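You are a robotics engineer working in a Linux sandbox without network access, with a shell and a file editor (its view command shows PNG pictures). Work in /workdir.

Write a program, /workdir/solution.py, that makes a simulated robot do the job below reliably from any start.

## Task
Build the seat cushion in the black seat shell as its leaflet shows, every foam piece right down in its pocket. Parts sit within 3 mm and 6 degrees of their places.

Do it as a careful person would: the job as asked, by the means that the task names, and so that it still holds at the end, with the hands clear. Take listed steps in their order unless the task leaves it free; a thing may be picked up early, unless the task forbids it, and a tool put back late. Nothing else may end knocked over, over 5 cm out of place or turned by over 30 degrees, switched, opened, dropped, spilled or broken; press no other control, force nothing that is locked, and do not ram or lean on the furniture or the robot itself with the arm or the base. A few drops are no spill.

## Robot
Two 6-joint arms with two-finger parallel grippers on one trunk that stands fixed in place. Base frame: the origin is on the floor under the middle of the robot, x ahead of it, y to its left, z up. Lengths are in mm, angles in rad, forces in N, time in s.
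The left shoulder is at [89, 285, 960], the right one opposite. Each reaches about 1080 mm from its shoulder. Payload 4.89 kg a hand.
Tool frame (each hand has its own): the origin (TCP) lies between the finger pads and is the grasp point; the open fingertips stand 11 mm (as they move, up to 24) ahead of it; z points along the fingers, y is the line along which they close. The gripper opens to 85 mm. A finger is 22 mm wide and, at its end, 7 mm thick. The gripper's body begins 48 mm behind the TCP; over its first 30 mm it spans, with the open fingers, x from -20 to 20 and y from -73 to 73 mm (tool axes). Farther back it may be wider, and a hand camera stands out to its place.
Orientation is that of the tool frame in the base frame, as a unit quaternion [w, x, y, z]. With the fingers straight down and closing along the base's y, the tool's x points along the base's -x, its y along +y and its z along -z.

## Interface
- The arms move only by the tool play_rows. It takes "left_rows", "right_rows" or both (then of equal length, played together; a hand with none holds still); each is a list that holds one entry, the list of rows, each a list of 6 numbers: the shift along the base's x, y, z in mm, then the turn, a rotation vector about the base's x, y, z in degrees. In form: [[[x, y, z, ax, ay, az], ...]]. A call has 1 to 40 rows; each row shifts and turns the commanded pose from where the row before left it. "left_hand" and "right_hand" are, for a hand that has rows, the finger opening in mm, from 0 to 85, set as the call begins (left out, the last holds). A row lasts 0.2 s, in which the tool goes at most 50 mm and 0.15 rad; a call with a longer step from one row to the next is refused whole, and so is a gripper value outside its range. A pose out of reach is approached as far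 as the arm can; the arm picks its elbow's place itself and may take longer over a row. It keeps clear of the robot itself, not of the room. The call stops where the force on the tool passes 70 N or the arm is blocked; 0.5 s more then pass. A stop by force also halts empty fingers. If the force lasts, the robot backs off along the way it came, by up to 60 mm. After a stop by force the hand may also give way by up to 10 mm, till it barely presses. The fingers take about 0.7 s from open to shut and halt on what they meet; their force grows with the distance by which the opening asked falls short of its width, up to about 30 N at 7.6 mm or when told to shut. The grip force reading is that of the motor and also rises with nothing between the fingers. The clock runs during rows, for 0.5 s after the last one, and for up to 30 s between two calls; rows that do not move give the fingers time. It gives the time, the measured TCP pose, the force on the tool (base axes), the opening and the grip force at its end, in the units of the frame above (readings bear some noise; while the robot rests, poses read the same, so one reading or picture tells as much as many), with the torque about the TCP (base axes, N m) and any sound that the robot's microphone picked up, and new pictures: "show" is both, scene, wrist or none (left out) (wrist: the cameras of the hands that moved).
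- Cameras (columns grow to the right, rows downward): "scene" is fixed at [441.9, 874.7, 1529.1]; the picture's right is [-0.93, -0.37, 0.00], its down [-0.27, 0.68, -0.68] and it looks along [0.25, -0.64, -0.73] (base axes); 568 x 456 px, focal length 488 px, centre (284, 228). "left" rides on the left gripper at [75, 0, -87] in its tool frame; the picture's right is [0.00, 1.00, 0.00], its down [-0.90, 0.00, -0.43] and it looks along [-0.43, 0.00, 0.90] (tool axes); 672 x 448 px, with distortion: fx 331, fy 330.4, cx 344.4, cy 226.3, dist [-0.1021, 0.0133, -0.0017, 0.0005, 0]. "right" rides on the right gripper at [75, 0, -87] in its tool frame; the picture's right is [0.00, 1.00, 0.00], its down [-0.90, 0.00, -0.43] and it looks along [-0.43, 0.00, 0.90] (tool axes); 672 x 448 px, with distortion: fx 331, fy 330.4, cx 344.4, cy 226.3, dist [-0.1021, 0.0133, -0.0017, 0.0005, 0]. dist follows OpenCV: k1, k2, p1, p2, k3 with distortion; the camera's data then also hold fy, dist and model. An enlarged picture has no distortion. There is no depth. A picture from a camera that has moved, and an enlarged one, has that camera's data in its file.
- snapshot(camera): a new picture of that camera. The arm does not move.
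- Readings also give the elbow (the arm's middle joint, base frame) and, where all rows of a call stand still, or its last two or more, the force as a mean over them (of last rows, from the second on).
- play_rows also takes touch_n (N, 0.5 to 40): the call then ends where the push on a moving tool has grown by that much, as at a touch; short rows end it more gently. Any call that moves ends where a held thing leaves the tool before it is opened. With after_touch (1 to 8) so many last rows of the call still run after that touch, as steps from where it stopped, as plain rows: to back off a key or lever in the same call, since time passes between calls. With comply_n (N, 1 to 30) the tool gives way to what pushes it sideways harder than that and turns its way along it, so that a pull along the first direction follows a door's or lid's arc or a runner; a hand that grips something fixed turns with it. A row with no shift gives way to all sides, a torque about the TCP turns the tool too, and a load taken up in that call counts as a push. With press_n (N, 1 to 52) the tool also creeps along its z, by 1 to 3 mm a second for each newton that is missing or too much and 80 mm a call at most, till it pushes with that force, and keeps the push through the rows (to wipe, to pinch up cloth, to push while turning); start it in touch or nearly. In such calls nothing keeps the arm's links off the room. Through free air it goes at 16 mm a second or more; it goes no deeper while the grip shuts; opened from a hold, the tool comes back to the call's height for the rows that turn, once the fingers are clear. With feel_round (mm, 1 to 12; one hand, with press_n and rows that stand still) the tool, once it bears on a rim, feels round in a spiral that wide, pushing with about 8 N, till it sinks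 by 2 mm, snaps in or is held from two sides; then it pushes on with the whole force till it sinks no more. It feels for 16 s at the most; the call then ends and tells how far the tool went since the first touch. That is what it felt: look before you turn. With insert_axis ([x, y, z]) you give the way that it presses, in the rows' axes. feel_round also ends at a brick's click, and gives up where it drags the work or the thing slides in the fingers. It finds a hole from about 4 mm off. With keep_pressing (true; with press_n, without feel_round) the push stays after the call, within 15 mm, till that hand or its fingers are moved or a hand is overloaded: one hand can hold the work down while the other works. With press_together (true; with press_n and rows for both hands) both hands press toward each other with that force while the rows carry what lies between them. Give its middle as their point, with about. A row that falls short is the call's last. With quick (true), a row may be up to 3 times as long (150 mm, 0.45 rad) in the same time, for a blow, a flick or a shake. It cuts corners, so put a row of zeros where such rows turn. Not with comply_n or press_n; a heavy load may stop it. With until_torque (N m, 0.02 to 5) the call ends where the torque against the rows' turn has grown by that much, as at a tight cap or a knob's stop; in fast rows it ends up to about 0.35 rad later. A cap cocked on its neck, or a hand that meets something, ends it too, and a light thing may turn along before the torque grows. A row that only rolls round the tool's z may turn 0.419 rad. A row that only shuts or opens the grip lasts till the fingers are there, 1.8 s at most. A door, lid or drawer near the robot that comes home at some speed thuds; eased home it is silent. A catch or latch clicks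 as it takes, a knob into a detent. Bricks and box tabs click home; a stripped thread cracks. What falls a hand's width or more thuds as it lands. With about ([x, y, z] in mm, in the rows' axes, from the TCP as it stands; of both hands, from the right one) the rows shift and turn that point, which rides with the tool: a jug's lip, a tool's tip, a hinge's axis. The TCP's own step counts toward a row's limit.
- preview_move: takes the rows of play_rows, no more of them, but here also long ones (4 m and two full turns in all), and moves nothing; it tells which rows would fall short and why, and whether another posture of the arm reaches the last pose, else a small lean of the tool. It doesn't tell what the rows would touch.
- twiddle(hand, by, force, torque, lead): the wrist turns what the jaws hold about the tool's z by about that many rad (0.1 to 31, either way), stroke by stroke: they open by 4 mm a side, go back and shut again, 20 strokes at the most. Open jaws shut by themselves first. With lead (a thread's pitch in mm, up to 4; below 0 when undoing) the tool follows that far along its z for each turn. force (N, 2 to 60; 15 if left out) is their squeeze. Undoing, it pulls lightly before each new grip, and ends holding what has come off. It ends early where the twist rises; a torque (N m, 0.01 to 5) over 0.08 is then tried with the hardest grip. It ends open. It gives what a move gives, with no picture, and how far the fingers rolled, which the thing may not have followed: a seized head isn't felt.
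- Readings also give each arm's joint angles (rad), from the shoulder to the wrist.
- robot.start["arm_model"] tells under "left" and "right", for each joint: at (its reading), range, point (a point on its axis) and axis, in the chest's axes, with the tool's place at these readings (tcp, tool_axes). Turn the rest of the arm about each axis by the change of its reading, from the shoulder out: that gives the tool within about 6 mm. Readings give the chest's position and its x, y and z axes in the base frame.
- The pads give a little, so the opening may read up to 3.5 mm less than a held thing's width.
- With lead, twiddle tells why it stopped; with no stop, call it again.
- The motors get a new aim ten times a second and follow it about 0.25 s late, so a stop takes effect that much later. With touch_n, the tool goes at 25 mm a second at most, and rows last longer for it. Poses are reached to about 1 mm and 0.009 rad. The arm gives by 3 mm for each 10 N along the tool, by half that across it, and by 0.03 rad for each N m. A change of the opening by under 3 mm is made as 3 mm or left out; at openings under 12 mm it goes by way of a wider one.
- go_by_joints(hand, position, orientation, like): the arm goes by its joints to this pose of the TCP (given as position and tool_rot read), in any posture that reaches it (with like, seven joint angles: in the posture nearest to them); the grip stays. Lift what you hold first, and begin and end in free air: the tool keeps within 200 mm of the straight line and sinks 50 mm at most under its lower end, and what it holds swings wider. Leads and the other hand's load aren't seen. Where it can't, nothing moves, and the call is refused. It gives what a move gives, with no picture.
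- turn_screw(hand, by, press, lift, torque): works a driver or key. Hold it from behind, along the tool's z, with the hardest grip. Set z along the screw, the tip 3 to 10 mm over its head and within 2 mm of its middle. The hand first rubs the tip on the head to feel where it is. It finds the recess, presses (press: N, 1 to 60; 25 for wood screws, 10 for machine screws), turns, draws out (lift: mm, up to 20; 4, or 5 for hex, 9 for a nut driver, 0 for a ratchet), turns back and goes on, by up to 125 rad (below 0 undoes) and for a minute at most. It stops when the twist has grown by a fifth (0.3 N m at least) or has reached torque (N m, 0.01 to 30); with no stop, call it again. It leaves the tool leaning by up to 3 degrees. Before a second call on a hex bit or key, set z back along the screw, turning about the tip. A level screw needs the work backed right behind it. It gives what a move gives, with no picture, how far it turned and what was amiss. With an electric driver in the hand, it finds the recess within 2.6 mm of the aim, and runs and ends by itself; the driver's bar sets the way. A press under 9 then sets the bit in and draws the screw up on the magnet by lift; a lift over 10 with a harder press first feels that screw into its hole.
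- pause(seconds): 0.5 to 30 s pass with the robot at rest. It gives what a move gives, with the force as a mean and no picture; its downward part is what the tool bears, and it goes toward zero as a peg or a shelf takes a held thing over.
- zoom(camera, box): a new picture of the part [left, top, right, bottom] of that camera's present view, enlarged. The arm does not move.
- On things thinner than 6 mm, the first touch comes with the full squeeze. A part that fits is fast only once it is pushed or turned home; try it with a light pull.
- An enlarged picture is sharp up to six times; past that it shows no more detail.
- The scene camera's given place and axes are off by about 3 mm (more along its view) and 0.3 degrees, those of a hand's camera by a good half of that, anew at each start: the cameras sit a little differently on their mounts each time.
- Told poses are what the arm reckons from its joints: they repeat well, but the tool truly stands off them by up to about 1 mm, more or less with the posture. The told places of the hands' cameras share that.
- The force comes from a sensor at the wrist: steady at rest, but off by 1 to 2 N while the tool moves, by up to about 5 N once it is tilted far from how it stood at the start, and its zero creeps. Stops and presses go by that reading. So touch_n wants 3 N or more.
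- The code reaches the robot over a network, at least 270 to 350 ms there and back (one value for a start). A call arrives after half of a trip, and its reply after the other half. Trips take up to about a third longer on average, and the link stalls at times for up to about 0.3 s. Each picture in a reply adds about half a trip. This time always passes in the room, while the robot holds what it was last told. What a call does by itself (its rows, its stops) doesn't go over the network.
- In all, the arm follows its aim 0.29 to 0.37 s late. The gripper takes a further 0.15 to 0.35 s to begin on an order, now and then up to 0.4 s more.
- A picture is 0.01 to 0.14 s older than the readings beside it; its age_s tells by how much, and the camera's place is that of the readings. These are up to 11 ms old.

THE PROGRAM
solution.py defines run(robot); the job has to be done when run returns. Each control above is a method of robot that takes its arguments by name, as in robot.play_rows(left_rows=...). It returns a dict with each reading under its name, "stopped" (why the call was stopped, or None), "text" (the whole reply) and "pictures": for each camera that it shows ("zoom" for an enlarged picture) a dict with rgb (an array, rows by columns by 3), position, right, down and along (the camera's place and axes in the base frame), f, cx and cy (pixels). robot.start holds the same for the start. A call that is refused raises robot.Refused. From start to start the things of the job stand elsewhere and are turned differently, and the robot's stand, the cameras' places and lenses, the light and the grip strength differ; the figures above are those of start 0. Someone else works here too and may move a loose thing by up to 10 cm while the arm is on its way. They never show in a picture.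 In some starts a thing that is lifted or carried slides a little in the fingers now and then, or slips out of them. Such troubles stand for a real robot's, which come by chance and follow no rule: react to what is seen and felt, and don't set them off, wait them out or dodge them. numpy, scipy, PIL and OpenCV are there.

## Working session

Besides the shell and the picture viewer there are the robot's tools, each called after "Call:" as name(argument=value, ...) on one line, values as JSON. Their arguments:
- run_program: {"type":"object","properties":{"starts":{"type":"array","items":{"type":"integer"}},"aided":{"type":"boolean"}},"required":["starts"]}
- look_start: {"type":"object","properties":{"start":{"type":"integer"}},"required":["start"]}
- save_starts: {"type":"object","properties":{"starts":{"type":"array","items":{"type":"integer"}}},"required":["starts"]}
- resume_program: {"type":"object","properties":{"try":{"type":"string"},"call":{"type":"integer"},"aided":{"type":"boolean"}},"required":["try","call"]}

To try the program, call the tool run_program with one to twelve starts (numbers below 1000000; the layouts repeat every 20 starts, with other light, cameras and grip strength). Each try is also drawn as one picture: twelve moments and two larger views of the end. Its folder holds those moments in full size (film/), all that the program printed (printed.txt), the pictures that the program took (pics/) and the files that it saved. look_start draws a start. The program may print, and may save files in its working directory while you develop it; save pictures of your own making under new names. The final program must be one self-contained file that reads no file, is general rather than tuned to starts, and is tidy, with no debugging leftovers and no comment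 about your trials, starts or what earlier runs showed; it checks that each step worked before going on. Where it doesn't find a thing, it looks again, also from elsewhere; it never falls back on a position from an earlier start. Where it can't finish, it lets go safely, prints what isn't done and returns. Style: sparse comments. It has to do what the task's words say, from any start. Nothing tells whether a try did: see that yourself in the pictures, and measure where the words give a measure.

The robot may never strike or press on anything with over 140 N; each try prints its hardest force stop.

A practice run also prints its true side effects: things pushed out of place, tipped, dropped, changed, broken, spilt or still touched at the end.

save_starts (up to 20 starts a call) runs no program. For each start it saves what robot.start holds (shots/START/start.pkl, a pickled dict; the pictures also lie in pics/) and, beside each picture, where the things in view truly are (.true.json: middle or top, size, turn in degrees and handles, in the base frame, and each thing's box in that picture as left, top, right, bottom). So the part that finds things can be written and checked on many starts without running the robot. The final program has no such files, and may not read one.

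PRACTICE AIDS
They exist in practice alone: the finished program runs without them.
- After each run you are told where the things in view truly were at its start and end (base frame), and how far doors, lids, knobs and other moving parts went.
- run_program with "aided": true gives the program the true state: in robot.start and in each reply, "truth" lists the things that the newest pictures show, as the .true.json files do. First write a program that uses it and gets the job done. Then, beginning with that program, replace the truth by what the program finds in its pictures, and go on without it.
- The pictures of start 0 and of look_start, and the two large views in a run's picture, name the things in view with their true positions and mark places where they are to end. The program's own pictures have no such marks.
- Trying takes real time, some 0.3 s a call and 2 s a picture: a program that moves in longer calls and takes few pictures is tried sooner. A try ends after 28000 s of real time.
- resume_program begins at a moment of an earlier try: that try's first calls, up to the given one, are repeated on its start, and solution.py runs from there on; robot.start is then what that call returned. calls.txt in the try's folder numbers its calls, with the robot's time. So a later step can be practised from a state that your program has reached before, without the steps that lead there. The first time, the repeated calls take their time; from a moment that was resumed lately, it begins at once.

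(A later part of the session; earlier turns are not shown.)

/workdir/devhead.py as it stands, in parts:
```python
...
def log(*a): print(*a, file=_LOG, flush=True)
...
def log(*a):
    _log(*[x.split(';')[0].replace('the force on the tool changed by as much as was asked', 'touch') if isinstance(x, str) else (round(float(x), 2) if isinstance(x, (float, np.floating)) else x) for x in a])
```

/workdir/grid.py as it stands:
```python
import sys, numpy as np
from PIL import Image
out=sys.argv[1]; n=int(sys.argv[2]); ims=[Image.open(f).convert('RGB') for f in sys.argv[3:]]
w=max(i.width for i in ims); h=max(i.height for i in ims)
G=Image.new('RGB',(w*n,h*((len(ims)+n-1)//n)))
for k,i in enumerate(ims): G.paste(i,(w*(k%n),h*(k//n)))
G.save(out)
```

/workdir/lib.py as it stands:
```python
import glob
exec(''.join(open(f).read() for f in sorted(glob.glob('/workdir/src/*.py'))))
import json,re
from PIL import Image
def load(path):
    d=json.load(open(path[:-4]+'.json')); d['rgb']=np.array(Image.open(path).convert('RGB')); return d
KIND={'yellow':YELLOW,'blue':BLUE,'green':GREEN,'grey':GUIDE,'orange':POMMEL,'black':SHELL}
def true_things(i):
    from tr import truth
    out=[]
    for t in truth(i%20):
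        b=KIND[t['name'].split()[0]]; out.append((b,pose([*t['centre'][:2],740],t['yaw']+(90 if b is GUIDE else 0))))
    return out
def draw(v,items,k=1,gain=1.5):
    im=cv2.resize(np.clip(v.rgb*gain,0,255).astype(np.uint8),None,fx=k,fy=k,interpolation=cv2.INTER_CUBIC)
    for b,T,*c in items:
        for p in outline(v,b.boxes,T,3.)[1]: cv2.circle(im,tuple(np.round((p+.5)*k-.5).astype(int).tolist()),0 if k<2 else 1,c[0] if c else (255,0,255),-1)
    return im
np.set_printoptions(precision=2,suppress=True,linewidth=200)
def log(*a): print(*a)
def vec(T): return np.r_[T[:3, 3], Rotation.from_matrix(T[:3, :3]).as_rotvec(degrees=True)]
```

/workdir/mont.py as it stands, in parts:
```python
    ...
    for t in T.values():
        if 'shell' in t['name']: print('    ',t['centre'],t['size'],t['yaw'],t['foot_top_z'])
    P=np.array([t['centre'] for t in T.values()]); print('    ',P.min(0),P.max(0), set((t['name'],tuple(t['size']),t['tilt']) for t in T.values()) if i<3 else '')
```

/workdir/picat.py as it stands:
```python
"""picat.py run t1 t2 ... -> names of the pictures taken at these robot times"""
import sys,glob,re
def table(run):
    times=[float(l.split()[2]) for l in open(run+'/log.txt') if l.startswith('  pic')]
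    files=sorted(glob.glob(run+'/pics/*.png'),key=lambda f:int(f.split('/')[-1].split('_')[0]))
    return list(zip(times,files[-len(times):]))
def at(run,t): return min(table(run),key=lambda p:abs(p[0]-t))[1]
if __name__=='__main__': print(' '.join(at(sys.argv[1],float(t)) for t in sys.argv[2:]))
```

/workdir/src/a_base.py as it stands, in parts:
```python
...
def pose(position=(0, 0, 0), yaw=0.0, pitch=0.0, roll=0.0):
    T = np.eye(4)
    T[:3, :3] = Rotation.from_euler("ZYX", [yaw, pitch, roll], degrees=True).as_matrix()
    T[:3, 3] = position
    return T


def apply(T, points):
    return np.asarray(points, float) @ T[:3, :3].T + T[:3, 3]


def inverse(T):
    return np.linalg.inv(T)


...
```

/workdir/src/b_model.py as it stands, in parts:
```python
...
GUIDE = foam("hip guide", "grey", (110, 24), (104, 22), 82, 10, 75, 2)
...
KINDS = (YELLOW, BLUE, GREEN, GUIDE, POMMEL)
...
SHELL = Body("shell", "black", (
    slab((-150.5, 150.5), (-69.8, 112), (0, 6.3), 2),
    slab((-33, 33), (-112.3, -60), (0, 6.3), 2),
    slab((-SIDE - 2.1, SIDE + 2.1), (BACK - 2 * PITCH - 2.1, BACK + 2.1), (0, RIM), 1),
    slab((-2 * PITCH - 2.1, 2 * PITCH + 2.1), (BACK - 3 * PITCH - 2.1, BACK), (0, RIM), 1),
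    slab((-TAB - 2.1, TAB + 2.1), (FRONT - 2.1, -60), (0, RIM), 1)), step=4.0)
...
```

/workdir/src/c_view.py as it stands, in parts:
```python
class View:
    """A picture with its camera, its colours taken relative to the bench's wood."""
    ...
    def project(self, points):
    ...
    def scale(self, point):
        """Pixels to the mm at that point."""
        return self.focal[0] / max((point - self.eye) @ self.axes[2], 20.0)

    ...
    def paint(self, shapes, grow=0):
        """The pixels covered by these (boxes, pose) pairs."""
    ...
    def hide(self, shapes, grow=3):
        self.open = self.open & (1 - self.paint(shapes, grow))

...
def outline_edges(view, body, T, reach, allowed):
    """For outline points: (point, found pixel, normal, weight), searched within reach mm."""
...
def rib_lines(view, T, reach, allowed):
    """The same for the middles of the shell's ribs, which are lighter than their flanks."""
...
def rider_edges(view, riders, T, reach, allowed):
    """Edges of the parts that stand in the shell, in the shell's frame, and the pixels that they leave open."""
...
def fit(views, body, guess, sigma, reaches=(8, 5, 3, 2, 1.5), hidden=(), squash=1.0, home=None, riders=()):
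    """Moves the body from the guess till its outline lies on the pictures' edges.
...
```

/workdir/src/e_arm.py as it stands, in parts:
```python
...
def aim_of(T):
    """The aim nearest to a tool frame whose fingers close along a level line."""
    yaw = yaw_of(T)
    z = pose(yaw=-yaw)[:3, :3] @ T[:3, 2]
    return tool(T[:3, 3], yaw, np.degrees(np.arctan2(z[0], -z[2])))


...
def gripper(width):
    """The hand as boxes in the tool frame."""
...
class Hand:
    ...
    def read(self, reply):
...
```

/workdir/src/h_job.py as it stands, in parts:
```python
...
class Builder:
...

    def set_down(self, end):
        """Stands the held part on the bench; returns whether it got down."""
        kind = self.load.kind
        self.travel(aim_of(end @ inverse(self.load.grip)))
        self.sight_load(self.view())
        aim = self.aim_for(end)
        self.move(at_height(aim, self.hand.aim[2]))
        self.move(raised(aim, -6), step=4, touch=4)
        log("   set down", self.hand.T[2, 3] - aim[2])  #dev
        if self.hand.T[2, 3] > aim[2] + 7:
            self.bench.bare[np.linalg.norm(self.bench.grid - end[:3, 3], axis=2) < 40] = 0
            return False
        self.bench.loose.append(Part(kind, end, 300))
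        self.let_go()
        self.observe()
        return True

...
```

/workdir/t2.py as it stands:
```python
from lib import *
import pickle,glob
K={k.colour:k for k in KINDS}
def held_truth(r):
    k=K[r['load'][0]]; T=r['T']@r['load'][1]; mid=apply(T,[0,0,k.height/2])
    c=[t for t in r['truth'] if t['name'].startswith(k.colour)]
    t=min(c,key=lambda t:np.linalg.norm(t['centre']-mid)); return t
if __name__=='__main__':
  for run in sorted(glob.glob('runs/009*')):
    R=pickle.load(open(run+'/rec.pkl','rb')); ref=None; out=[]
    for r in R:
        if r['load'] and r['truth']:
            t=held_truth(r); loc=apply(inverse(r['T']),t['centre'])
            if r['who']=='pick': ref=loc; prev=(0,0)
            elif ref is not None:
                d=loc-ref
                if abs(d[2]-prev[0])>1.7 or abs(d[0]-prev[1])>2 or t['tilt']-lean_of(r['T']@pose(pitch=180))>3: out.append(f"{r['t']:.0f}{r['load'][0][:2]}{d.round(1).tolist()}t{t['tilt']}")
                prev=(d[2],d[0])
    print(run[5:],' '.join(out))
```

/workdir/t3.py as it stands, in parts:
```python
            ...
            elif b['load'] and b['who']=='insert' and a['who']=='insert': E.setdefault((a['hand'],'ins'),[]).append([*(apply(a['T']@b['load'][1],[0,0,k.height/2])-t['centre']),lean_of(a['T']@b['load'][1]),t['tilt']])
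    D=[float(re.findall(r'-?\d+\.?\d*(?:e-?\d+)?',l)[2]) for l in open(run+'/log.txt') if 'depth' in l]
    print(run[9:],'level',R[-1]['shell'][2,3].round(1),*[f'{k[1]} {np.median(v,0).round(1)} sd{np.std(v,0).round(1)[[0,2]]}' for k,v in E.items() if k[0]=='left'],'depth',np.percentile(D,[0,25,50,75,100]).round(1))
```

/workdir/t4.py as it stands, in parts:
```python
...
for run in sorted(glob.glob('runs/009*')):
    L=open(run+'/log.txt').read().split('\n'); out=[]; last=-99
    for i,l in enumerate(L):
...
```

View /workdir/runs/009_start130/film.png

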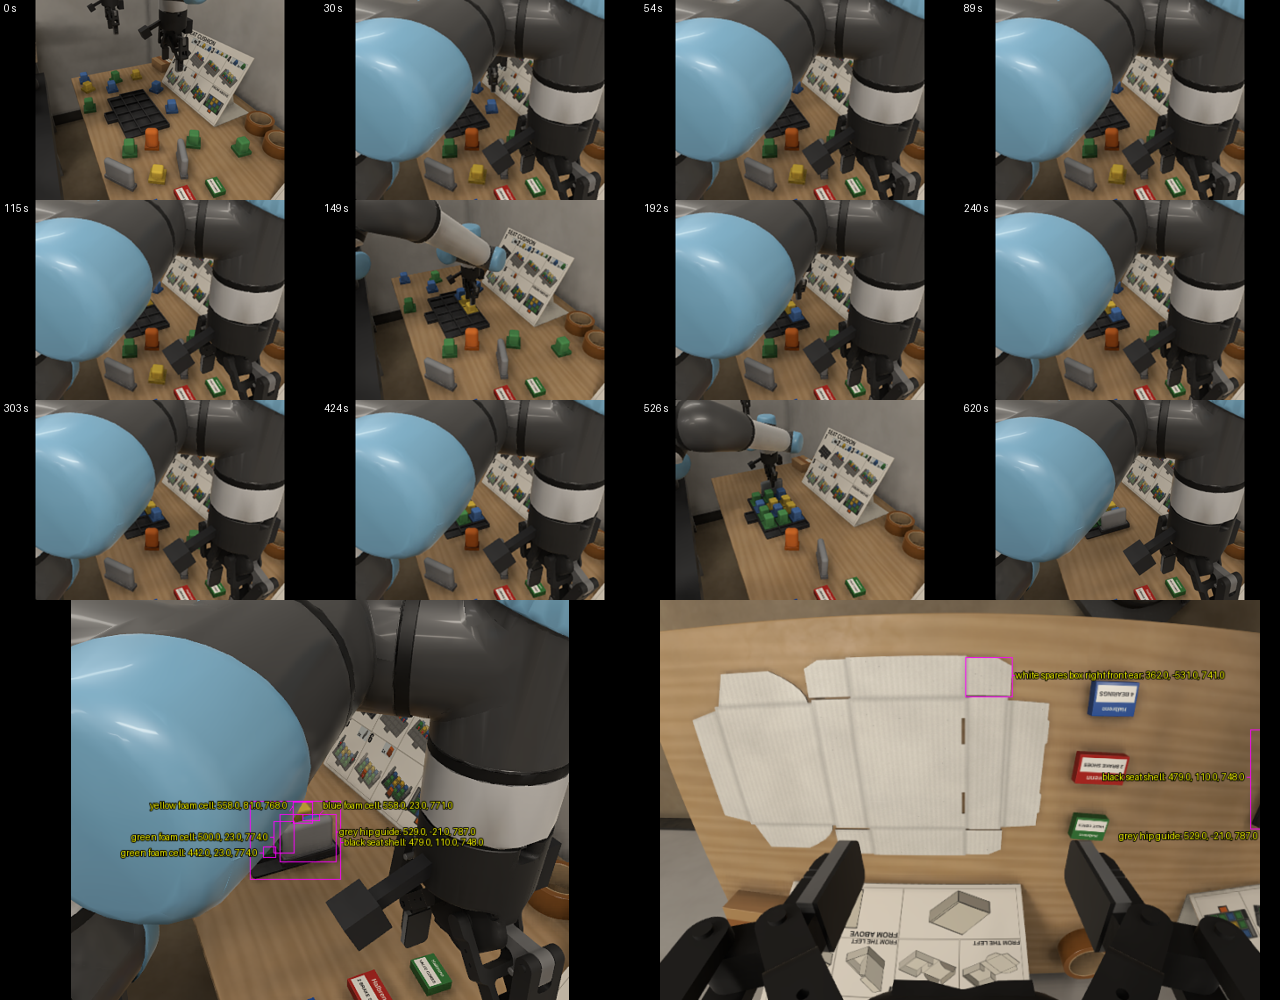

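```bash
cd /workdir; cat >> lib.py <<'EOF'
import pickle
K={k.colour:k for k in KINDS}
def records(run):
    R=pickle.load(open(run+'/rec.pkl','rb'))
    files=sorted(glob.glob(run+'/pics/*.png'),key=lambda f:int(f.split('/')[-1].split('_')[0]))[-len(R):]
    for r,f in zip(R,files): r['file']=f
    return R
_W={}
def rview(r,R=None):
    key=(r['file'].split('/')[1],r['hand'])
    v=View(load(r['file']),_W.get(key)); v.hide([(gripper(r['width']),r['T'])])
    if R is not None and key not in _W and r['hand']=='left': _W[key]=View(load(R[0]['file'])).wood; return rview(r)
    return v
EOF
cat > t5.py <<'EOF'
from t2 import *
import sys
def est(v,r,G0,sig,sq=0):
    kind=K[r['load'][0]]; home=r['T']@G0; squash=min(1,(r['width']+sq)/kind.thickness)
    hid=[(kind.boxes,r['shell']@p) for c,p in r['seated'] if c==kind.colour]+[(kind.boxes,p) for c,p in r['loose'] if c==kind.colour]
    v.open0=v.open.copy()
    best=None
    for z in (0,-7):
        F=fit([v],kind,home@pose((0,0,z)),sig,reaches=(5,3,2,1.5),squash=squash,home=home)
        if best is None or F.count>best.count*1.05: best=F
        if best.share>.9: break
    return best
rows=[]
for run in sorted(glob.glob('runs/009*')):
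    R=records(run); ref=None
    for r in R:
        if not r['load'] or not r['truth']: continue
        t=held_truth(r); loc=apply(inverse(r['T']),t['centre']); kind=K[r['load'][0]]
        if r['who']=='pick': ref=loc; G0=r['load'][1]; n=0; continue
        n+=1
        if n>2 or r['who']!='insert': continue
        v=rview(r,R); d=(loc-ref)*[-1,1,-1]
        row=[int(run[-3:]),r['t'],KINDS.index(kind),*d,t['tilt']]
        for sig in ((2,1.5,6,.5,1,1.5),(1,1.5,6,.5,.3,1.5)):
            F=est(v,r,G0,sig); D=inverse(r['T']@G0)@F.T
            row+=[*(apply(D,[0,0,kind.height/2])-[0,0,kind.height/2]),vec(D)[4],F.share]
        rows.append(row)
A=np.array(rows); np.save('view/t5.npy',A)
for o in (7,12):
    E=A[:,o:o+3]-A[:,3:6]
    for k in range(5): m=A[:,2]==k; print(KINDS[k].colour,'mean',E[m].mean(0),'sd',E[m].std(0),'pitch',A[m,o+3].mean().round(2),A[m,o+3].std().round(2),'share',np.percentile(A[m,o+4],[0,10,50]))
    print(A[(np.abs(E[:,0])>2)|(np.abs(E[:,2])>2.3)|(A[:,5]<-3)][:,[0,1,2,3,5,6,o,o+2,o+3,o+4]])
EOF
python t5.py
```

```text
yellow mean [-0.22 -0.14 -0.23] sd [0.65 0.97 2.44] pitch -0.05 0.21 share [0.   0.   0.88]
blue mean [-0.06 -0.4  -0.8 ] sd [0.73 1.29 5.8 ] pitch -0.32 0.33 share [0.   0.   0.94]
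green mean [-0.31 -0.23 -0.55] sd [0.76 1.04 5.98] pitch -0.21 0.32 share [0.   0.   0.91]
grey mean [ 0.51  0.07 -1.47] sd [2.76 0.92 7.67] pitch -0.03 1.08 share [0.   0.2  0.87]
orange mean [-0.14 -0.5   0.04] sd [0.93 1.05 0.42] pitch -0.07 0.26 share [0.88 0.94 0.98]
[[123.   431.7    1.    -0.38  -6.51   1.     0.47  -7.36  -0.9    0.92]
 [123.   437.6    1.    -0.69  -7.     4.     0.44  -7.2   -0.85   0.99]
 [123.   627.7    3.    -0.22  -3.21   0.     0.18  -2.27   0.22   0.82]
 [124.   315.1    2.     1.57   0.19   0.    -0.81   0.85  -0.86   1.  ]
 [124.   428.9    2.    -0.42  -0.7    1.    -1.2    1.99   0.19   0.76]
 [124.   853.7    3.     1.34  -0.09   0.    -1.73   0.27   0.11   0.8 ]
 [124.   859.9    3.     0.65   0.01   0.    -1.63   0.65   0.04   0.93]
 [128.   221.3    2.     0.93  -0.15   2.    -1.27   0.99  -0.97   0.99]
 [128.   256.     0.     0.24  -0.6    0.    -0.18   1.84   0.04   0.75]
 [128.   632.2    4.     0.75   0.22   0.    -1.55   0.09  -0.09   0.96]
 [128.   638.1    4.     0.59   0.32   0.    -1.5    0.35  -0.22   0.93]
 [129.   119.4    0.    -0.49  -3.4    0.     0.62  -3.08  -0.26   0.83]
 [129.   125.1    0.     0.3   -3.31   3.     0.81  -2.77  -0.48   1.  ]
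 [129.   262.3    1.    -0.49  -5.29   1.     0.44  -4.89  -0.11   0.9 ]
 [129.   268.1    1.     0.22  -5.76   4.     0.22  -4.51  -0.14   1.  ]
 [129.   339.7    2.     0.27  -0.32   1.    -1.18   2.65   0.1    0.76]
 [131.    49.4    1.    -0.9   -5.9    3.    -0.     0.     0.     0.  ]
 [131.    55.3    1.    -0.15  -5.94   6.    -2.37  -5.    -0.36   1.  ]
 [131.   541.5    1.     0.27  -7.61   3.     0.     0.    -0.     0.  ]
 [131.   547.4    1.     0.19  -8.08   7.    -2.55  -6.52  -0.31   1.  ]
 [131.   660.4    2.     0.42  -2.64   1.    -0.     0.     0.     0.  ]
 [131.   734.3    3.     0.65  -0.11   1.     8.7  -27.05  -2.96   0.35]
 [131.   778.4    3.    -0.52   0.31   1.    10.02 -27.25  -3.83   0.45]
 [131.   784.6    3.     0.14   0.59   0.     3.9  -14.45  -0.7    0.34]
 [131.   820.9    3.     0.16  -0.51   0.     9.19 -25.89  -3.71   0.47]
 [131.   827.     3.     0.56   0.09   0.     5.16  -5.71  -1.25   0.24]
 [131.   863.8    3.     0.23   0.1    0.     9.22 -25.67  -3.99   0.47]
 [131.   870.     3.    -0.07  -0.4    0.     4.71  -0.43  -1.24   0.14]
 [139.    48.2    1.     0.05  -0.2    0.     2.36 -33.22  -0.54   0.24]
 [139.    53.9    1.    -0.65  -0.     0.    -0.67 -12.45   0.06   0.45]
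 [139.    83.     0.    -0.85  -0.4    0.    -2.76 -12.12   0.29   0.09]
 [139.   118.3    0.     0.67  -0.29   0.    -1.34 -10.16   0.11   0.08]
 [139.   124.     0.     0.83  -0.5    0.     0.98 -11.24   0.01   0.26]
 [139.   153.     1.    -0.23   0.5    0.     1.49 -33.41  -0.38   0.28]
 [139.   187.9    2.    -0.38   0.5    0.     1.37 -31.85  -0.37   0.27]
 [139.   224.     0.    -0.34  -0.61   0.    -0.88  -7.66   0.09   0.08]
 [139.   259.9    1.    -0.36  -0.29   0.     2.31 -33.72  -0.56   0.24]
 [139.   265.6    1.    -0.81  -0.29   1.    -0.98 -12.43  -0.23   0.46]
 [139.   295.     2.     0.02  -0.09   1.     0.14 -31.1   -0.13   0.3 ]
 [139.   300.7    2.     0.02   0.2    0.    -0.2   -4.74  -0.     0.4 ]
 [139.   330.5    2.    -0.64   0.1    0.     1.21 -31.17  -0.34   0.27]
 [139.   526.4    1.     0.26   0.25   2.     1.25 -10.37  -0.36   0.13]
 [139.   566.9    2.     0.07  -0.03   1.     0.5  -30.28  -0.26   0.27]
 [139.   604.2    2.    -0.61   0.2    0.     0.5  -31.32  -0.2    0.28]
 [139.   610.     2.    -0.53  -0.     1.     1.34  -2.9   -0.24   0.43]
 [139.   640.1    3.     0.04  -7.6    1.     1.24   8.05   0.04   0.13]
 [139.   645.7    3.     0.37  -7.52   1.     0.     0.     0.     0.  ]
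 [139.   676.7    3.    -0.06   0.71   0.     1.4    7.88   0.06   0.15]]
yellow mean [-0.14 -0.15 -0.02] sd [0.6  1.   1.54] pitch -0.0 0.03 share [0.   0.   0.87]
blue mean [-0.02 -0.42 -0.25] sd [0.61 1.28 2.69] pitch -0.03 0.04 share [0.   0.   0.94]
green mean [-0.24 -0.21 -0.51] sd [0.66 1.03 5.43] pitch -0.01 0.04 share [0.  0.  0.9]
grey mean [ 0.08  0.08 -1.31] sd [2.2  0.9  7.51] pitch 0.13 0.22 share [0.   0.15 0.86]
orange mean [-0.1  -0.5  -0.01] sd [0.94 1.05 0.42] pitch -0.02 0.08 share [0.92 0.94 0.98]
[[123.   431.7    1.    -0.38  -6.51   1.     0.8   -7.78  -0.13   0.9 ]
 [123.   437.6    1.    -0.69  -7.     4.     0.75  -7.58  -0.13   0.98]
 [123.   627.7    3.    -0.22  -3.21   0.     0.14  -2.32   0.13   0.81]
 [124.   428.9    2.    -0.42  -0.7    1.    -1.2    1.93   0.07   0.77]
 [124.   853.7    3.     1.34  -0.09   0.    -1.72   0.28   0.1    0.84]
 [124.   859.9    3.     0.65   0.01   0.    -1.6    0.62   0.07   0.93]
 [128.   256.     0.     0.24  -0.6    0.    -0.18   1.84   0.01   0.75]
 [128.   632.2    4.     0.75   0.22   0.    -1.44  -0.02   0.05   0.96]
 [129.   119.4    0.    -0.49  -3.4    0.     0.67  -3.14  -0.06   0.84]
 [129.   125.1    0.     0.3   -3.31   3.     0.92  -2.9   -0.09   1.  ]
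 [129.   262.3    1.    -0.49  -5.29   1.     0.47  -4.92  -0.03   0.9 ]
 [129.   268.1    1.     0.22  -5.76   4.     0.25  -4.56  -0.03   1.  ]
 [129.   339.7    2.     0.27  -0.32   1.    -1.15   2.56   0.06   0.76]
 [131.    49.4    1.    -0.9   -5.9    3.    -0.     0.     0.     0.  ]
 [131.    55.3    1.    -0.15  -5.94   6.    -2.17  -5.24   0.06   1.  ]
 [131.   541.5    1.     0.27  -7.61   3.     0.     0.    -0.     0.  ]
 [131.   547.4    1.     0.19  -8.08   7.    -2.33  -6.79   0.08   1.  ]
 [131.   660.4    2.     0.42  -2.64   1.    -0.     0.     0.     0.  ]
 [131.   734.3    3.     0.65  -0.11   1.     1.36  -8.26  -0.33   0.19]
 [131.   778.4    3.    -0.52   0.31   1.     9.18 -29.66  -0.54   0.31]
 [131.   784.6    3.     0.14   0.59   0.     3.29 -19.23  -0.31   0.42]
 [131.   820.9    3.     0.16  -0.51   0.     8.12 -28.48  -0.42   0.31]
 [131.   863.8    3.     0.23   0.1    0.     8.04 -28.12  -0.48   0.31]
 [139.    48.2    1.     0.05  -0.2    0.    -0.08  -5.22   0.     0.07]
 [139.    53.9    1.    -0.65  -0.     0.    -0.64 -12.54   0.03   0.45]
 [139.    83.     0.    -0.85  -0.4    0.    -0.06  -5.28   0.     0.06]
 [139.   118.3    0.     0.67  -0.29   0.     0.15  -2.8   -0.01   0.07]
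 [139.   124.     0.     0.83  -0.5    0.     0.46  -8.39  -0.02   0.18]
 [139.   153.     1.    -0.23   0.5    0.    -0.54  -9.95   0.02   0.09]
 [139.   187.9    2.    -0.38   0.5    0.    -0.11 -32.1   -0.01   0.29]
 [139.   224.     0.    -0.34  -0.61   0.    -0.22  -7.66   0.01   0.07]
 [139.   259.9    1.    -0.36  -0.29   0.     0.22   2.59  -0.01   0.08]
 [139.   265.6    1.    -0.81  -0.29   1.    -0.85 -12.69   0.03   0.47]
 [139.   295.     2.     0.02  -0.09   1.    -0.41 -31.19   0.01   0.27]
 [139.   300.7    2.     0.02   0.2    0.    -0.03  -5.06   0.     0.4 ]
 [139.   330.5    2.    -0.64   0.1    0.    -0.36  -8.17   0.02   0.1 ]
 [139.   520.4    1.     0.25  -0.2    0.    -0.62 -13.72   0.02   0.08]
 [139.   526.4    1.     0.26   0.25   2.     0.46  -8.36  -0.03   0.08]
 [139.   566.9    2.     0.07  -0.03   1.    -0.53 -30.42   0.01   0.26]
 [139.   604.2    2.    -0.61   0.2    0.    -0.27 -31.48   0.     0.29]
 [139.   610.     2.    -0.53  -0.     1.     1.37  -2.64  -0.09   0.43]
 [139.   640.1    3.     0.04  -7.6    1.     0.26   6.62   0.03   0.14]
 [139.   645.7    3.     0.37  -7.52   1.     0.     0.     0.     0.  ]
 [139.   676.7    3.    -0.06   0.71   0.     0.47   7.52   0.01   0.17]]
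```

```bash
cd /workdir; python - <<'EOF'
s=open('lib.py').read()
s=s.replace("""[-len(R):]
    for r,f in zip(R,files): r['file']=f
""","""[3:]
    eyes=[np.array(json.load(open(f[:-4]+'.json'))['position']) for f in files]; k=0
    for r in R:
        while np.abs(eyes[k]-r['eye']).max()>0.06: k+=1
        while k+1<len(files) and np.abs(eyes[k+1]-r['eye']).max()<0.06 and not any(np.abs(q['eye']-r['eye']).max()<0.06 and q is not r for q in R): k+=1
        r['file']=files[k]; k=min(k+1,len(files)-1)
""")
open('lib.py','w').write(s)
open('picat.py','w').write('''from lib import *
import sys
def at(run,t): return min(records(run),key=lambda r:abs(r['t']-t))['file']
if __name__=='__main__': print(' '.join(at(sys.argv[1],float(t)) for t in sys.argv[2:]))
''')
s=open('t5.py').read()
s=s.replace("((2,1.5,6,.5,1,1.5),(1,1.5,6,.5,.3,1.5))","((1.5,1.5,6,.5,.6,1.5),)").replace("for o in (7,12):","for o in (7,):").replace("(np.abs(E[:,0])>2)|(np.abs(E[:,2])>2.3)|(A[:,5]<-3)","(np.abs(E[:,0])>2.5)|(np.abs(E[:,2])>2)|(A[:,o+4]<.72)|((A[:,5]<-3)&(A[:,0]>130))")
open('t5.py','w').write(s)
EOF
python t5.py; python grid.py view/g.png 2 $(python picat.py runs/009_start129 339.7 380.6) $(python picat.py runs/009_start131 49.4 62)
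```

```text
yellow mean [-0.22 -0.41  0.48] sd [0.58 1.06 0.69] pitch -0.03 0.1 share [0.74 0.76 0.95]
blue mean [-0.19 -0.69  0.37] sd [0.68 1.27 0.63] pitch -0.12 0.14 share [0.67 0.85 0.97]
green mean [-0.35 -0.46  0.57] sd [0.66 1.09 0.72] pitch -0.08 0.14 share [0.67 0.76 0.96]
grey mean [-0.53 -0.04  0.3 ] sd [0.77 0.86 0.46] pitch 0.33 0.25 share [0.79 0.82 0.91]
orange mean [-0.12 -0.5   0.02] sd [0.93 1.05 0.41] pitch -0.05 0.18 share [0.9  0.94 0.98]
[[123.   250.5    0.     0.07  -0.51   0.    -0.37   1.99   0.05   0.76]
 [124.   428.9    2.    -0.42  -0.7    1.    -1.2    1.95   0.14   0.77]
 [124.   470.5    2.    -0.01   0.2    0.    -0.9    2.4    0.08   0.78]
 [124.   853.7    3.     1.34  -0.09   0.    -1.75   0.31   0.09   0.79]
 [126.   348.9    2.    -0.11  -0.2    0.    -1.03   2.     0.08   0.76]
 [128.   256.     0.     0.24  -0.6    0.    -0.17   1.81   0.02   0.75]
 [128.   366.     2.    -0.45   0.64   2.    -0.98   2.85   0.11   0.74]
 [128.   480.6    2.    -0.01   0.08   1.    -0.68   2.25   0.09   0.77]
 [129.   339.7    2.     0.27  -0.32   1.    -1.17   2.63   0.09   0.76]
 [129.   380.6    2.    -0.44   0.2    0.    -0.94   2.37   0.1    0.75]
 [129.   519.4    2.     0.27   0.5    1.    -1.26   2.66   0.13   0.76]
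 [131.    49.4    1.    -0.9   -5.9    3.    -1.35  -3.88   0.09   1.  ]
 [131.    55.3    1.    -0.15  -5.94   6.    -1.46  -3.77  -0.12   1.  ]
 [131.   508.7    2.     0.52   0.27   0.    -0.78   2.36   0.1    0.76]
 [131.   541.5    1.     0.27  -7.61   3.    -2.16  -6.03   0.13   0.87]
 [131.   547.4    1.     0.19  -8.08   7.    -2.61  -5.36   0.01   1.  ]
 [133.   125.1    0.    -0.65   0.21   0.    -1.42   2.8    0.17   0.74]
 [133.   452.7    2.     0.22  -0.41   0.    -1.17   1.7    0.11   0.67]
 [139.   373.2    1.    -0.32  -0.42   2.    -1.19   1.07   0.08   0.67]
 [139.   449.8    1.    -0.53   0.47   1.    -0.89   1.14   0.09   0.67]
 [139.   640.1    3.     0.04  -7.6    1.    -0.57  -6.75   0.91   0.91]
 [139.   645.7    3.     0.37  -7.52   1.    -0.91  -6.79   0.85   0.96]]
```

View /workdir/view/g.png

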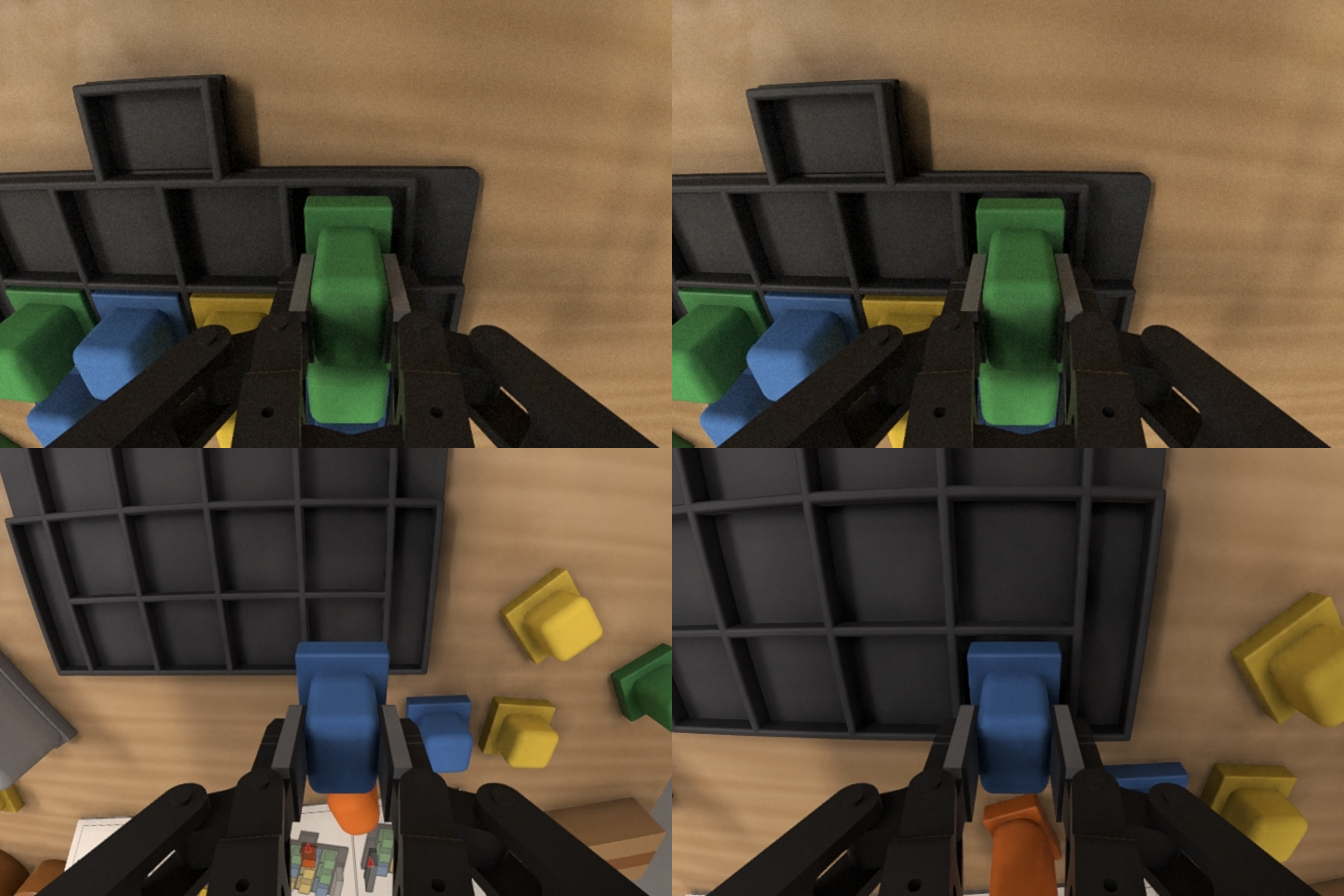

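```bash
cd /workdir; cat > t6.py <<'EOF'
from t2 import *
from scipy.optimize import least_squares
rows=[]
for run in sorted(glob.glob('runs/009*')):
    R=records(run); out=[]
    for r in [r for r in R if r['load'] and r['who']=='pick' and abs(aim_of(r['T'])[4])<3][:12:2]:
        kind=K[r['load'][0]]
        if kind.turns!=4: continue
        v=rview(r,R); s=r['width']/36+.02; T=fit([v],kind,r['T']@r['load'][1],(.3,2,.3,.5,.3,1.5),squash=s).T
        p,q,n,w=outline_edges(v,kind,T@np.diag([1,s,1,1]),2,v.open); m=(w>.3)&(np.abs(n[:,0])>.8)&(p[:,2]<15)
        f=lambda x:((v.project(apply(T@pose((0,x[0],0))@np.diag([1,x[1],1,1]),p[m]))-q[m])*n[m]).sum(1)
        x=least_squares(f,[0,s],loss='soft_l1').x; out.append((r['width'],x[1]*36-r['width']))
    print(run[-3:],np.array(out).T.round(1).tolist())
EOF
python t6.py; cat shape.py | head -40
```

```text
120 [[25.5, 25.9, 25.2, 25.9, 24.8, 25.5], [0.1, 0.4, 0.0, 0.3, 0.2, 0.2]]
123 [[24.8, 25.5, 24.5, 24.8, 24.5, 24.8], [0.2, 0.1, -0.3, 0.2, -0.1, 0.0]]
124 [[25.7, 26.4, 25.7, 25.7, 25.1, 25.1], [0.1, 0.2, -0.1, 0.2, -0.0, 0.0]]
125 [[25.5, 27.0, 25.1, 25.8, 25.8, 25.8], [0.4, -0.2, 0.3, 0.1, 0.1, 0.2]]
126 [[26.4, 27.2, 26.4, 26.4, 26.4, 26.4], [0.2, 0.1, -0.1, 0.3, 0.3, 0.2]]
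128 [[25.9, 27.3, 25.1, 25.9, 25.1, 25.7], [0.2, -0.1, 0.4, 0.2, 0.3, 0.1]]
129 [[24.9, 25.5, 24.4, 24.9, 24.0, 24.4], [0.1, 0.0, -0.2, -0.1, 0.2, -0.1]]
130 [[25.9, 26.4, 25.2, 25.9, 25.2, 25.2], [0.0, 0.1, 0.3, 0.1, 0.3, 0.1]]
131 [[26.8, 26.8, 26.4, 26.0, 26.8, 26.4], [0.0, 0.2, 0.4, 0.0, 0.2, -0.0]]
133 [[26.9, 27.1, 26.4, 26.4, 26.9, 25.9], [-0.1, 0.4, -0.0, 0.2, -0.3, 0.0]]
136 [[25.6, 26.4, 25.2, 25.6, 25.2, 25.2], [0.2, 0.1, 0.0, 0.3, 0.1, 0.0]]
139 [[24.8, 25.7, 24.4, 24.8, 24.4, 24.8], [0.1, -0.1, -0.1, 0.2, -0.1, 0.1]]
from lib import *
from scipy.optimize import least_squares
import dataclasses
data=[]
for run,st in (('004_start18',18),('006_start19',19),('006_start6',6),('006_start3',3)):
    for f in sorted(glob.glob(f'runs/{run}/pics/*.png'))[3:]:
        if st==18 and 13<=int(f.split('/')[-1][:3])<=22: continue
        v=View(load(f))
        for b,T in true_things(st):
            if b is SHELL: continue
            px=v.project(apply(T,np.vstack([x.corners() for x in b.boxes])))
            if v.scale(T[:3,3])>1.1 and v.visible(px).all() and (px[:,1].max()<275 or 'zoom' in f): data.append((b,v,T))
def mk(b,p):
    h=p[6]
    return dataclasses.replace(b,boxes=(Box((0,0,p[2]/2),(p[0],p[1],p[2]),p[7]),Box((0,0,h/2),(p[3],p[4],h),p[5])))
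for b in KINDS:
    D=[d for d in data if d[0] is b][:24]; B=b.boxes
    p=np.array([*B[0].size,*B[1].size[:2],B[1].radius,b.height,B[0].radius],float); p0=p.copy()
    for it in range(4):
        body=mk(b,p); obs=[]
        for _,v,T in D:
            F=fit([v],body,T,[5,5,1,.2,.2,5])
            if F.share>.6:
                P,q,n,w=outline_edges(v,body,F.T,2.,v.open); obs.append((v,F.T,q[w>.5],n[w>.5]))
        def res(z):
            body=mk(b,z[:8]); r=[(z[:8]-p0)/np.array([.1,.1,5,5,5,5,.1,1])*3]
            for k,(v,T,q,n) in enumerate(obs):
                d=z[8+4*k:12+4*k]; TT=T@pose(d[:3],d[3]); px=outline(v,body.boxes,TT,.5); j=np.linalg.norm(q[:,None]-px[1],axis=2).argmin(1)
                r+= [((q-px[1][j])*px[2][j]).sum(1),[(TT[2,3]-740)]]
            return np.concatenate(r)
        if it==0: print(b.name,len(D),len(obs))
        obs=obs[:10]
        s=least_squares(res,np.r_[p,np.zeros(4*len(obs))],loss='cauchy',f_scale=.5,max_nfev=4,diff_step=None)
        p=s.x[:8]
        if it==1: break
    print('  ',p,np.median(abs(s.fun)))
```

```bash
cd /workdir; cat > t7.py <<'EOF'
from t2 import *
from picat import at
ims=[]
R=records('runs/009_start133')
def show(v,kind,T,box):
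    im=draw(v,[],2)
    p,q,n,w=outline_edges(v,kind,T,1.5,v.open); px=v.project(apply(T,p))
    for a,b,ww in zip(px,q,w): cv2.circle(im,tuple(np.round((a+.5)*2-.5).astype(int).tolist()),1,(0,255,0) if ww>.1 and np.linalg.norm(a-b)<max(1,.6*v.scale(T[:3,3])) else (255,0,0),-1)
    return im[box[1]*2:box[3]*2,box[0]*2:box[2]*2]
for c in ('grey','orange'):
    k=[i for i,r in enumerate(R) if r['load'] and r['load'][0]==c and r['who']=='pick'][0]; r=R[k-1]; v=rview(r,R)
    F=fit([v],K[c],R[k]['T']@R[k]['load'][1],(3,3,2,0,0,3)); print(F.share); ims.append(show(v,K[c],F.T,(280,90,410,440)))
v=View(load('runs/008_start102/pics/'+sorted(f for f in __import__('os').listdir('runs/008_start102/pics') if f.endswith('png'))[0]))
for f in sorted(glob.glob('runs/008_start102/pics/*left.json')):
    if np.abs(np.array(json.load(open(f))['position'])-[552.5,290,1029]).max()<3: v=View(load(f[:-5]+'.png'))
T=pose((629,349,753),0)@pose(roll=-90.7); F=fit([v],GUIDE,T,(10,2,10,1,8,1),reaches=(12,8,5,3,2,1.5)); print(F.share,vec(F.T)); ims.append(show(v,GUIDE,F.T,(380,50,540,400)))
Image.fromarray(np.hstack(ims)).save('view/g.png')
EOF
python t7.py
```

```text
0.7740112994350282
0.972027972027972
0.8814814814814815 [630.72 348.08 749.89 -90.81  -0.23  -0.28]
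```

View /workdir/view/g.png

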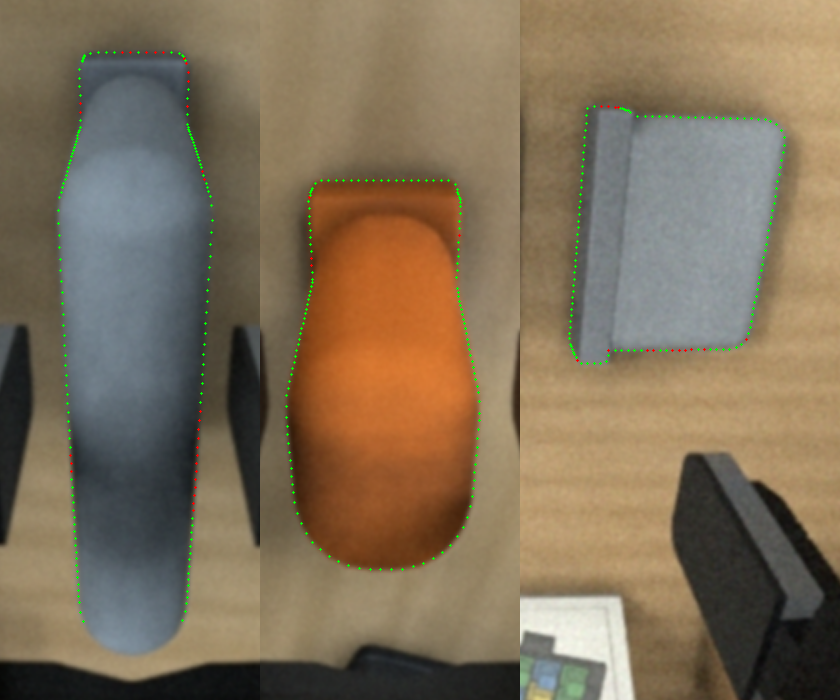

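```bash
cd /workdir; cat > t8.py <<'EOF'
from t2 import *
D={}
for run in sorted(glob.glob('runs/009*')):
    for l in open(run+'/log.txt'):
        if l.startswith('  pic'): who=l.split()[3]+(l.split()[-2] if 'build' in l else '')[:1]; n=0
        if l.startswith('   seat'):
            x=[float(a) for a in re.findall(r'-?\d+\.?\d*(?:e-?\d+)?',l.replace('float64',''))]; c=l.split()[1]
            D.setdefault((who[:6],c if c in('grey','orange') else 'cell'),[]).append([np.hypot(*x[:2]),abs(x[2]),np.hypot(*x[3:5]),abs(x[5]),x[6],x[7],x[9]])
        if l.startswith('   shell'):
            x=[float(a) for a in re.findall(r'-?\d+\.?\d*(?:e-?\d+)?',l)]; D.setdefault((who[:6],'shell'),[]).append([np.hypot(*x[:2]),abs(x[2]),np.hypot(*x[3:5]),abs(x[5]),x[6],x[7],0])
    R=pickle.load(open(run+'/rec.pkl','rb')); s=int(run[-3:]); TT=[(b,T) for b,T in true_things(s)]; seen=set()
    downs=[t['centre'] for r in R if r['truth'] and r['who']=='set_down' for t in [dict(centre=r['T'][:3,3])]]
    for r in R:
        if r['truth'] and not r['load']:
            for t in r['truth']:
                c=t['name'].split()[0]
                if c in KIND and ('foam' in t['name'] or 'hip' in t['name'] or 'pommel' in t['name'] or 'shell' in t['name']) and t['foot_top_z'][0]<743:
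                    d=min([np.hypot(*(T[:2,3]-t['centre'][:2])) for b,T in TT if b is KIND[c]]+[np.hypot(*(p[:2]-t['centre'][:2]))/5 for p in downs])
                    key=(c,round(t['centre'][0]/9),round(t['centre'][1]/9))
                    if d>6 and key not in seen: seen.add(key); print(s,r['t'],c,t['centre'],round(d),t['tilt'])
for k,v in sorted(D.items()): v=np.array(v); print(k,len(v),'max',v.max(0)[:4],'min',v.min(0)[4:],'5%',np.percentile(v,5,0)[4:])
EOF
python t8.py; python - <<'EOF'
import pickle,numpy as np
s=pickle.load(open('/workdir/shots/0/start.pkl','rb')); m=s['arm_model']['left']
print(str(m)[:900])
EOF
```

```text
120 146.2 blue [636.0, 614.0, 765.0] 44 0
123 282.8 blue [840.0, 542.0, 765.0] 10 0
125 226.2 yellow [462.0, 469.0, 762.0] 15 0
126 178.6 green [443.0, -81.0, 768.0] 83 0
128 48.7 blue [585.0, 265.0, 765.0] 52 0
129 636.5 green [497.0, 457.0, 768.0] 12 0
130 71.5 yellow [666.0, 343.0, 762.0] 88 0
131 874.7 grey [645.0, -22.0, 781.0] 15 0
133 217.9 yellow [503.0, -124.0, 762.0] 30 0
136 73.0 yellow [668.0, 249.0, 762.0] 80 0
139 546.1 green [457.0, 422.0, 768.0] 33 0
139 715.1 orange [466.0, -32.0, 782.0] 47 0
139 742.7 orange [477.0, -1.0, 782.0] 79 0
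('build0', 'cell') 288 max [2.13 2.56 1.59 0.82] min [ 0.61 16.    0.88] 5% [ 0.71 19.    0.96]
('build0', 'grey') 48 max [4.32 2.1  2.35 2.01] min [ 0.59 29.    0.34] 5% [ 0.68 41.35  0.5 ]
('build0', 'orange') 24 max [1.54 1.2  1.22 0.89] min [ 0.84 32.    0.97] 5% [ 0.86 36.15  0.97]
('build0', 'shell') 360 max [3.48 4.52 0.28 0.1 ] min [  0.73 808.     0.  ] 5% [  0.73 812.     0.  ]
('fill', 'cell') 144 max [1.82 1.4  2.71 0.67] min [ 0.84 51.    1.  ] 5% [ 0.96 60.    1.  ]
('fill', 'grey') 24 max [1.02 1.87 0.73 0.54] min [ 0.96 97.    1.  ] 5% [  0.97 102.2    1.  ]
('fill', 'orange') 12 max [1.3  1.03 0.9  0.79] min [ 0.93 67.    0.98] 5% [ 0.94 68.1   0.98]
('fill', 'shell') 180 max [1.22 4.31 0.38 0.28] min [  0.67 311.     0.  ] 5% [  0.69 345.95   0.  ]
('insert', 'shell') 486 max [5.05 4.46 0.39 0.27] min [  0.35 128.     0.  ] 5% [  0.52 148.5    0.  ]
{'at': [-0.21241, -0.20595, 0.0, 2.01167, 1.80624, 1.5708, -0.21223], 'range': [[-2.96706, 2.96706], [-1.65806, 1.95477], [0.0, 0.0], [0.03491, 2.86234], [-1.15192, 4.76475], [-2.96706, 2.96706], [-3.05433, 3.05433]], 'point': [[60.0, 420.0, 0.0], [89.1, 285.1, 0.0], [89.1, 285.1, 0.0], [-23.5, 394.8, 416.0], [349.2, 475.2, 324.7], [376.0, 351.1, 324.7], [473.8, 372.1, 224.8]], 'axis': [[0.0, 0.0, -1.0], [-0.2108, 0.9775, 0.0], [0.0, 0.0, 0.0], [-0.2108, 0.9775, 0.0], [0.2108, -0.9775, 0.0], [0.9775, 0.2108, 0.0004], [-0.0004, 0.0, 1.0]], 'slides': [False, False, False, False, False, False, False], 'tcp': [473.8, 372.1, 82.7], 'tool_axes': [[-1.0, -0.0002, -0.0004], [-0.0002, 1.0, 0.0], [0.0004, 0.0, -1.0]]}
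```

```bash
cd /workdir; cat > t9.py <<'EOF'
from t2 import *
C=[]
for run in sorted(glob.glob('runs/009*')):
    for l in open(run+'/log.txt'):
        if l.startswith('  pic'): who=l.split()[3]; t=float(l.split()[2])
        if l.startswith('   shell'):
            x=[float(a) for a in re.findall(r'-?\d+\.?\d*(?:e-?\d+)?',l)]; C.append((x[6],run,t))
C.sort(); print([(c[0],c[1][-3:],c[2]) for c in C[:30:2]]); ims=[]
for _,run,t in (C[0],C[14]):
    R=records(run); r=min(R,key=lambda r:abs(r['t']-t)); v=rview(r,R); kind=K[r['load'][0]]
    riders=[(K[c],p) for c,p in r['seated']]; hid=[(kind.boxes,r['T']@r['load'][1])]+[(K[c].boxes,p) for c,p in r['loose']]
    F=fit([v],SHELL,r['shell'],(4,4,2,.25,.25,2),hidden=hid,riders=riders); T=F.T; al=v.open&(1-v.paint(hid,2))
    g,al=rider_edges(v,riders,T,1.5,al); g+=[(v,*outline_edges(v,SHELL,T,1.5,al)),(v,*rib_lines(v,T,1.5,al))]
    im=draw(v,[],1)
    for _,p,q,n,w in g:
        for a,b,ww in zip(v.project(apply(T,p)),q,w): cv2.circle(im,tuple(np.round(a).astype(int).tolist()),1,(255,0,0) if ww<=.1 else (0,255,0) if np.linalg.norm(a-b)<max(1,.6*v.scale(T[:3,3])) else (255,255,0),-1)
    ims.append(im)
Image.fromarray(np.hstack(ims)).save('view/g.png')
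EOF
python t9.py
```

```text
[(0.35, '131', 784.6), (0.42, '131', 906.1), (0.48, '125', 677.2), (0.49, '129', 339.7), (0.5, '129', 380.6), (0.5, '129', 580.7), (0.51, '124', 351.8), (0.51, '125', 719.8), (0.51, '131', 508.7), (0.52, '120', 398.0), (0.52, '126', 348.9), (0.52, '126', 423.2), (0.52, '129', 471.2), (0.53, '129', 393.0), (0.53, '133', 385.8)]
```

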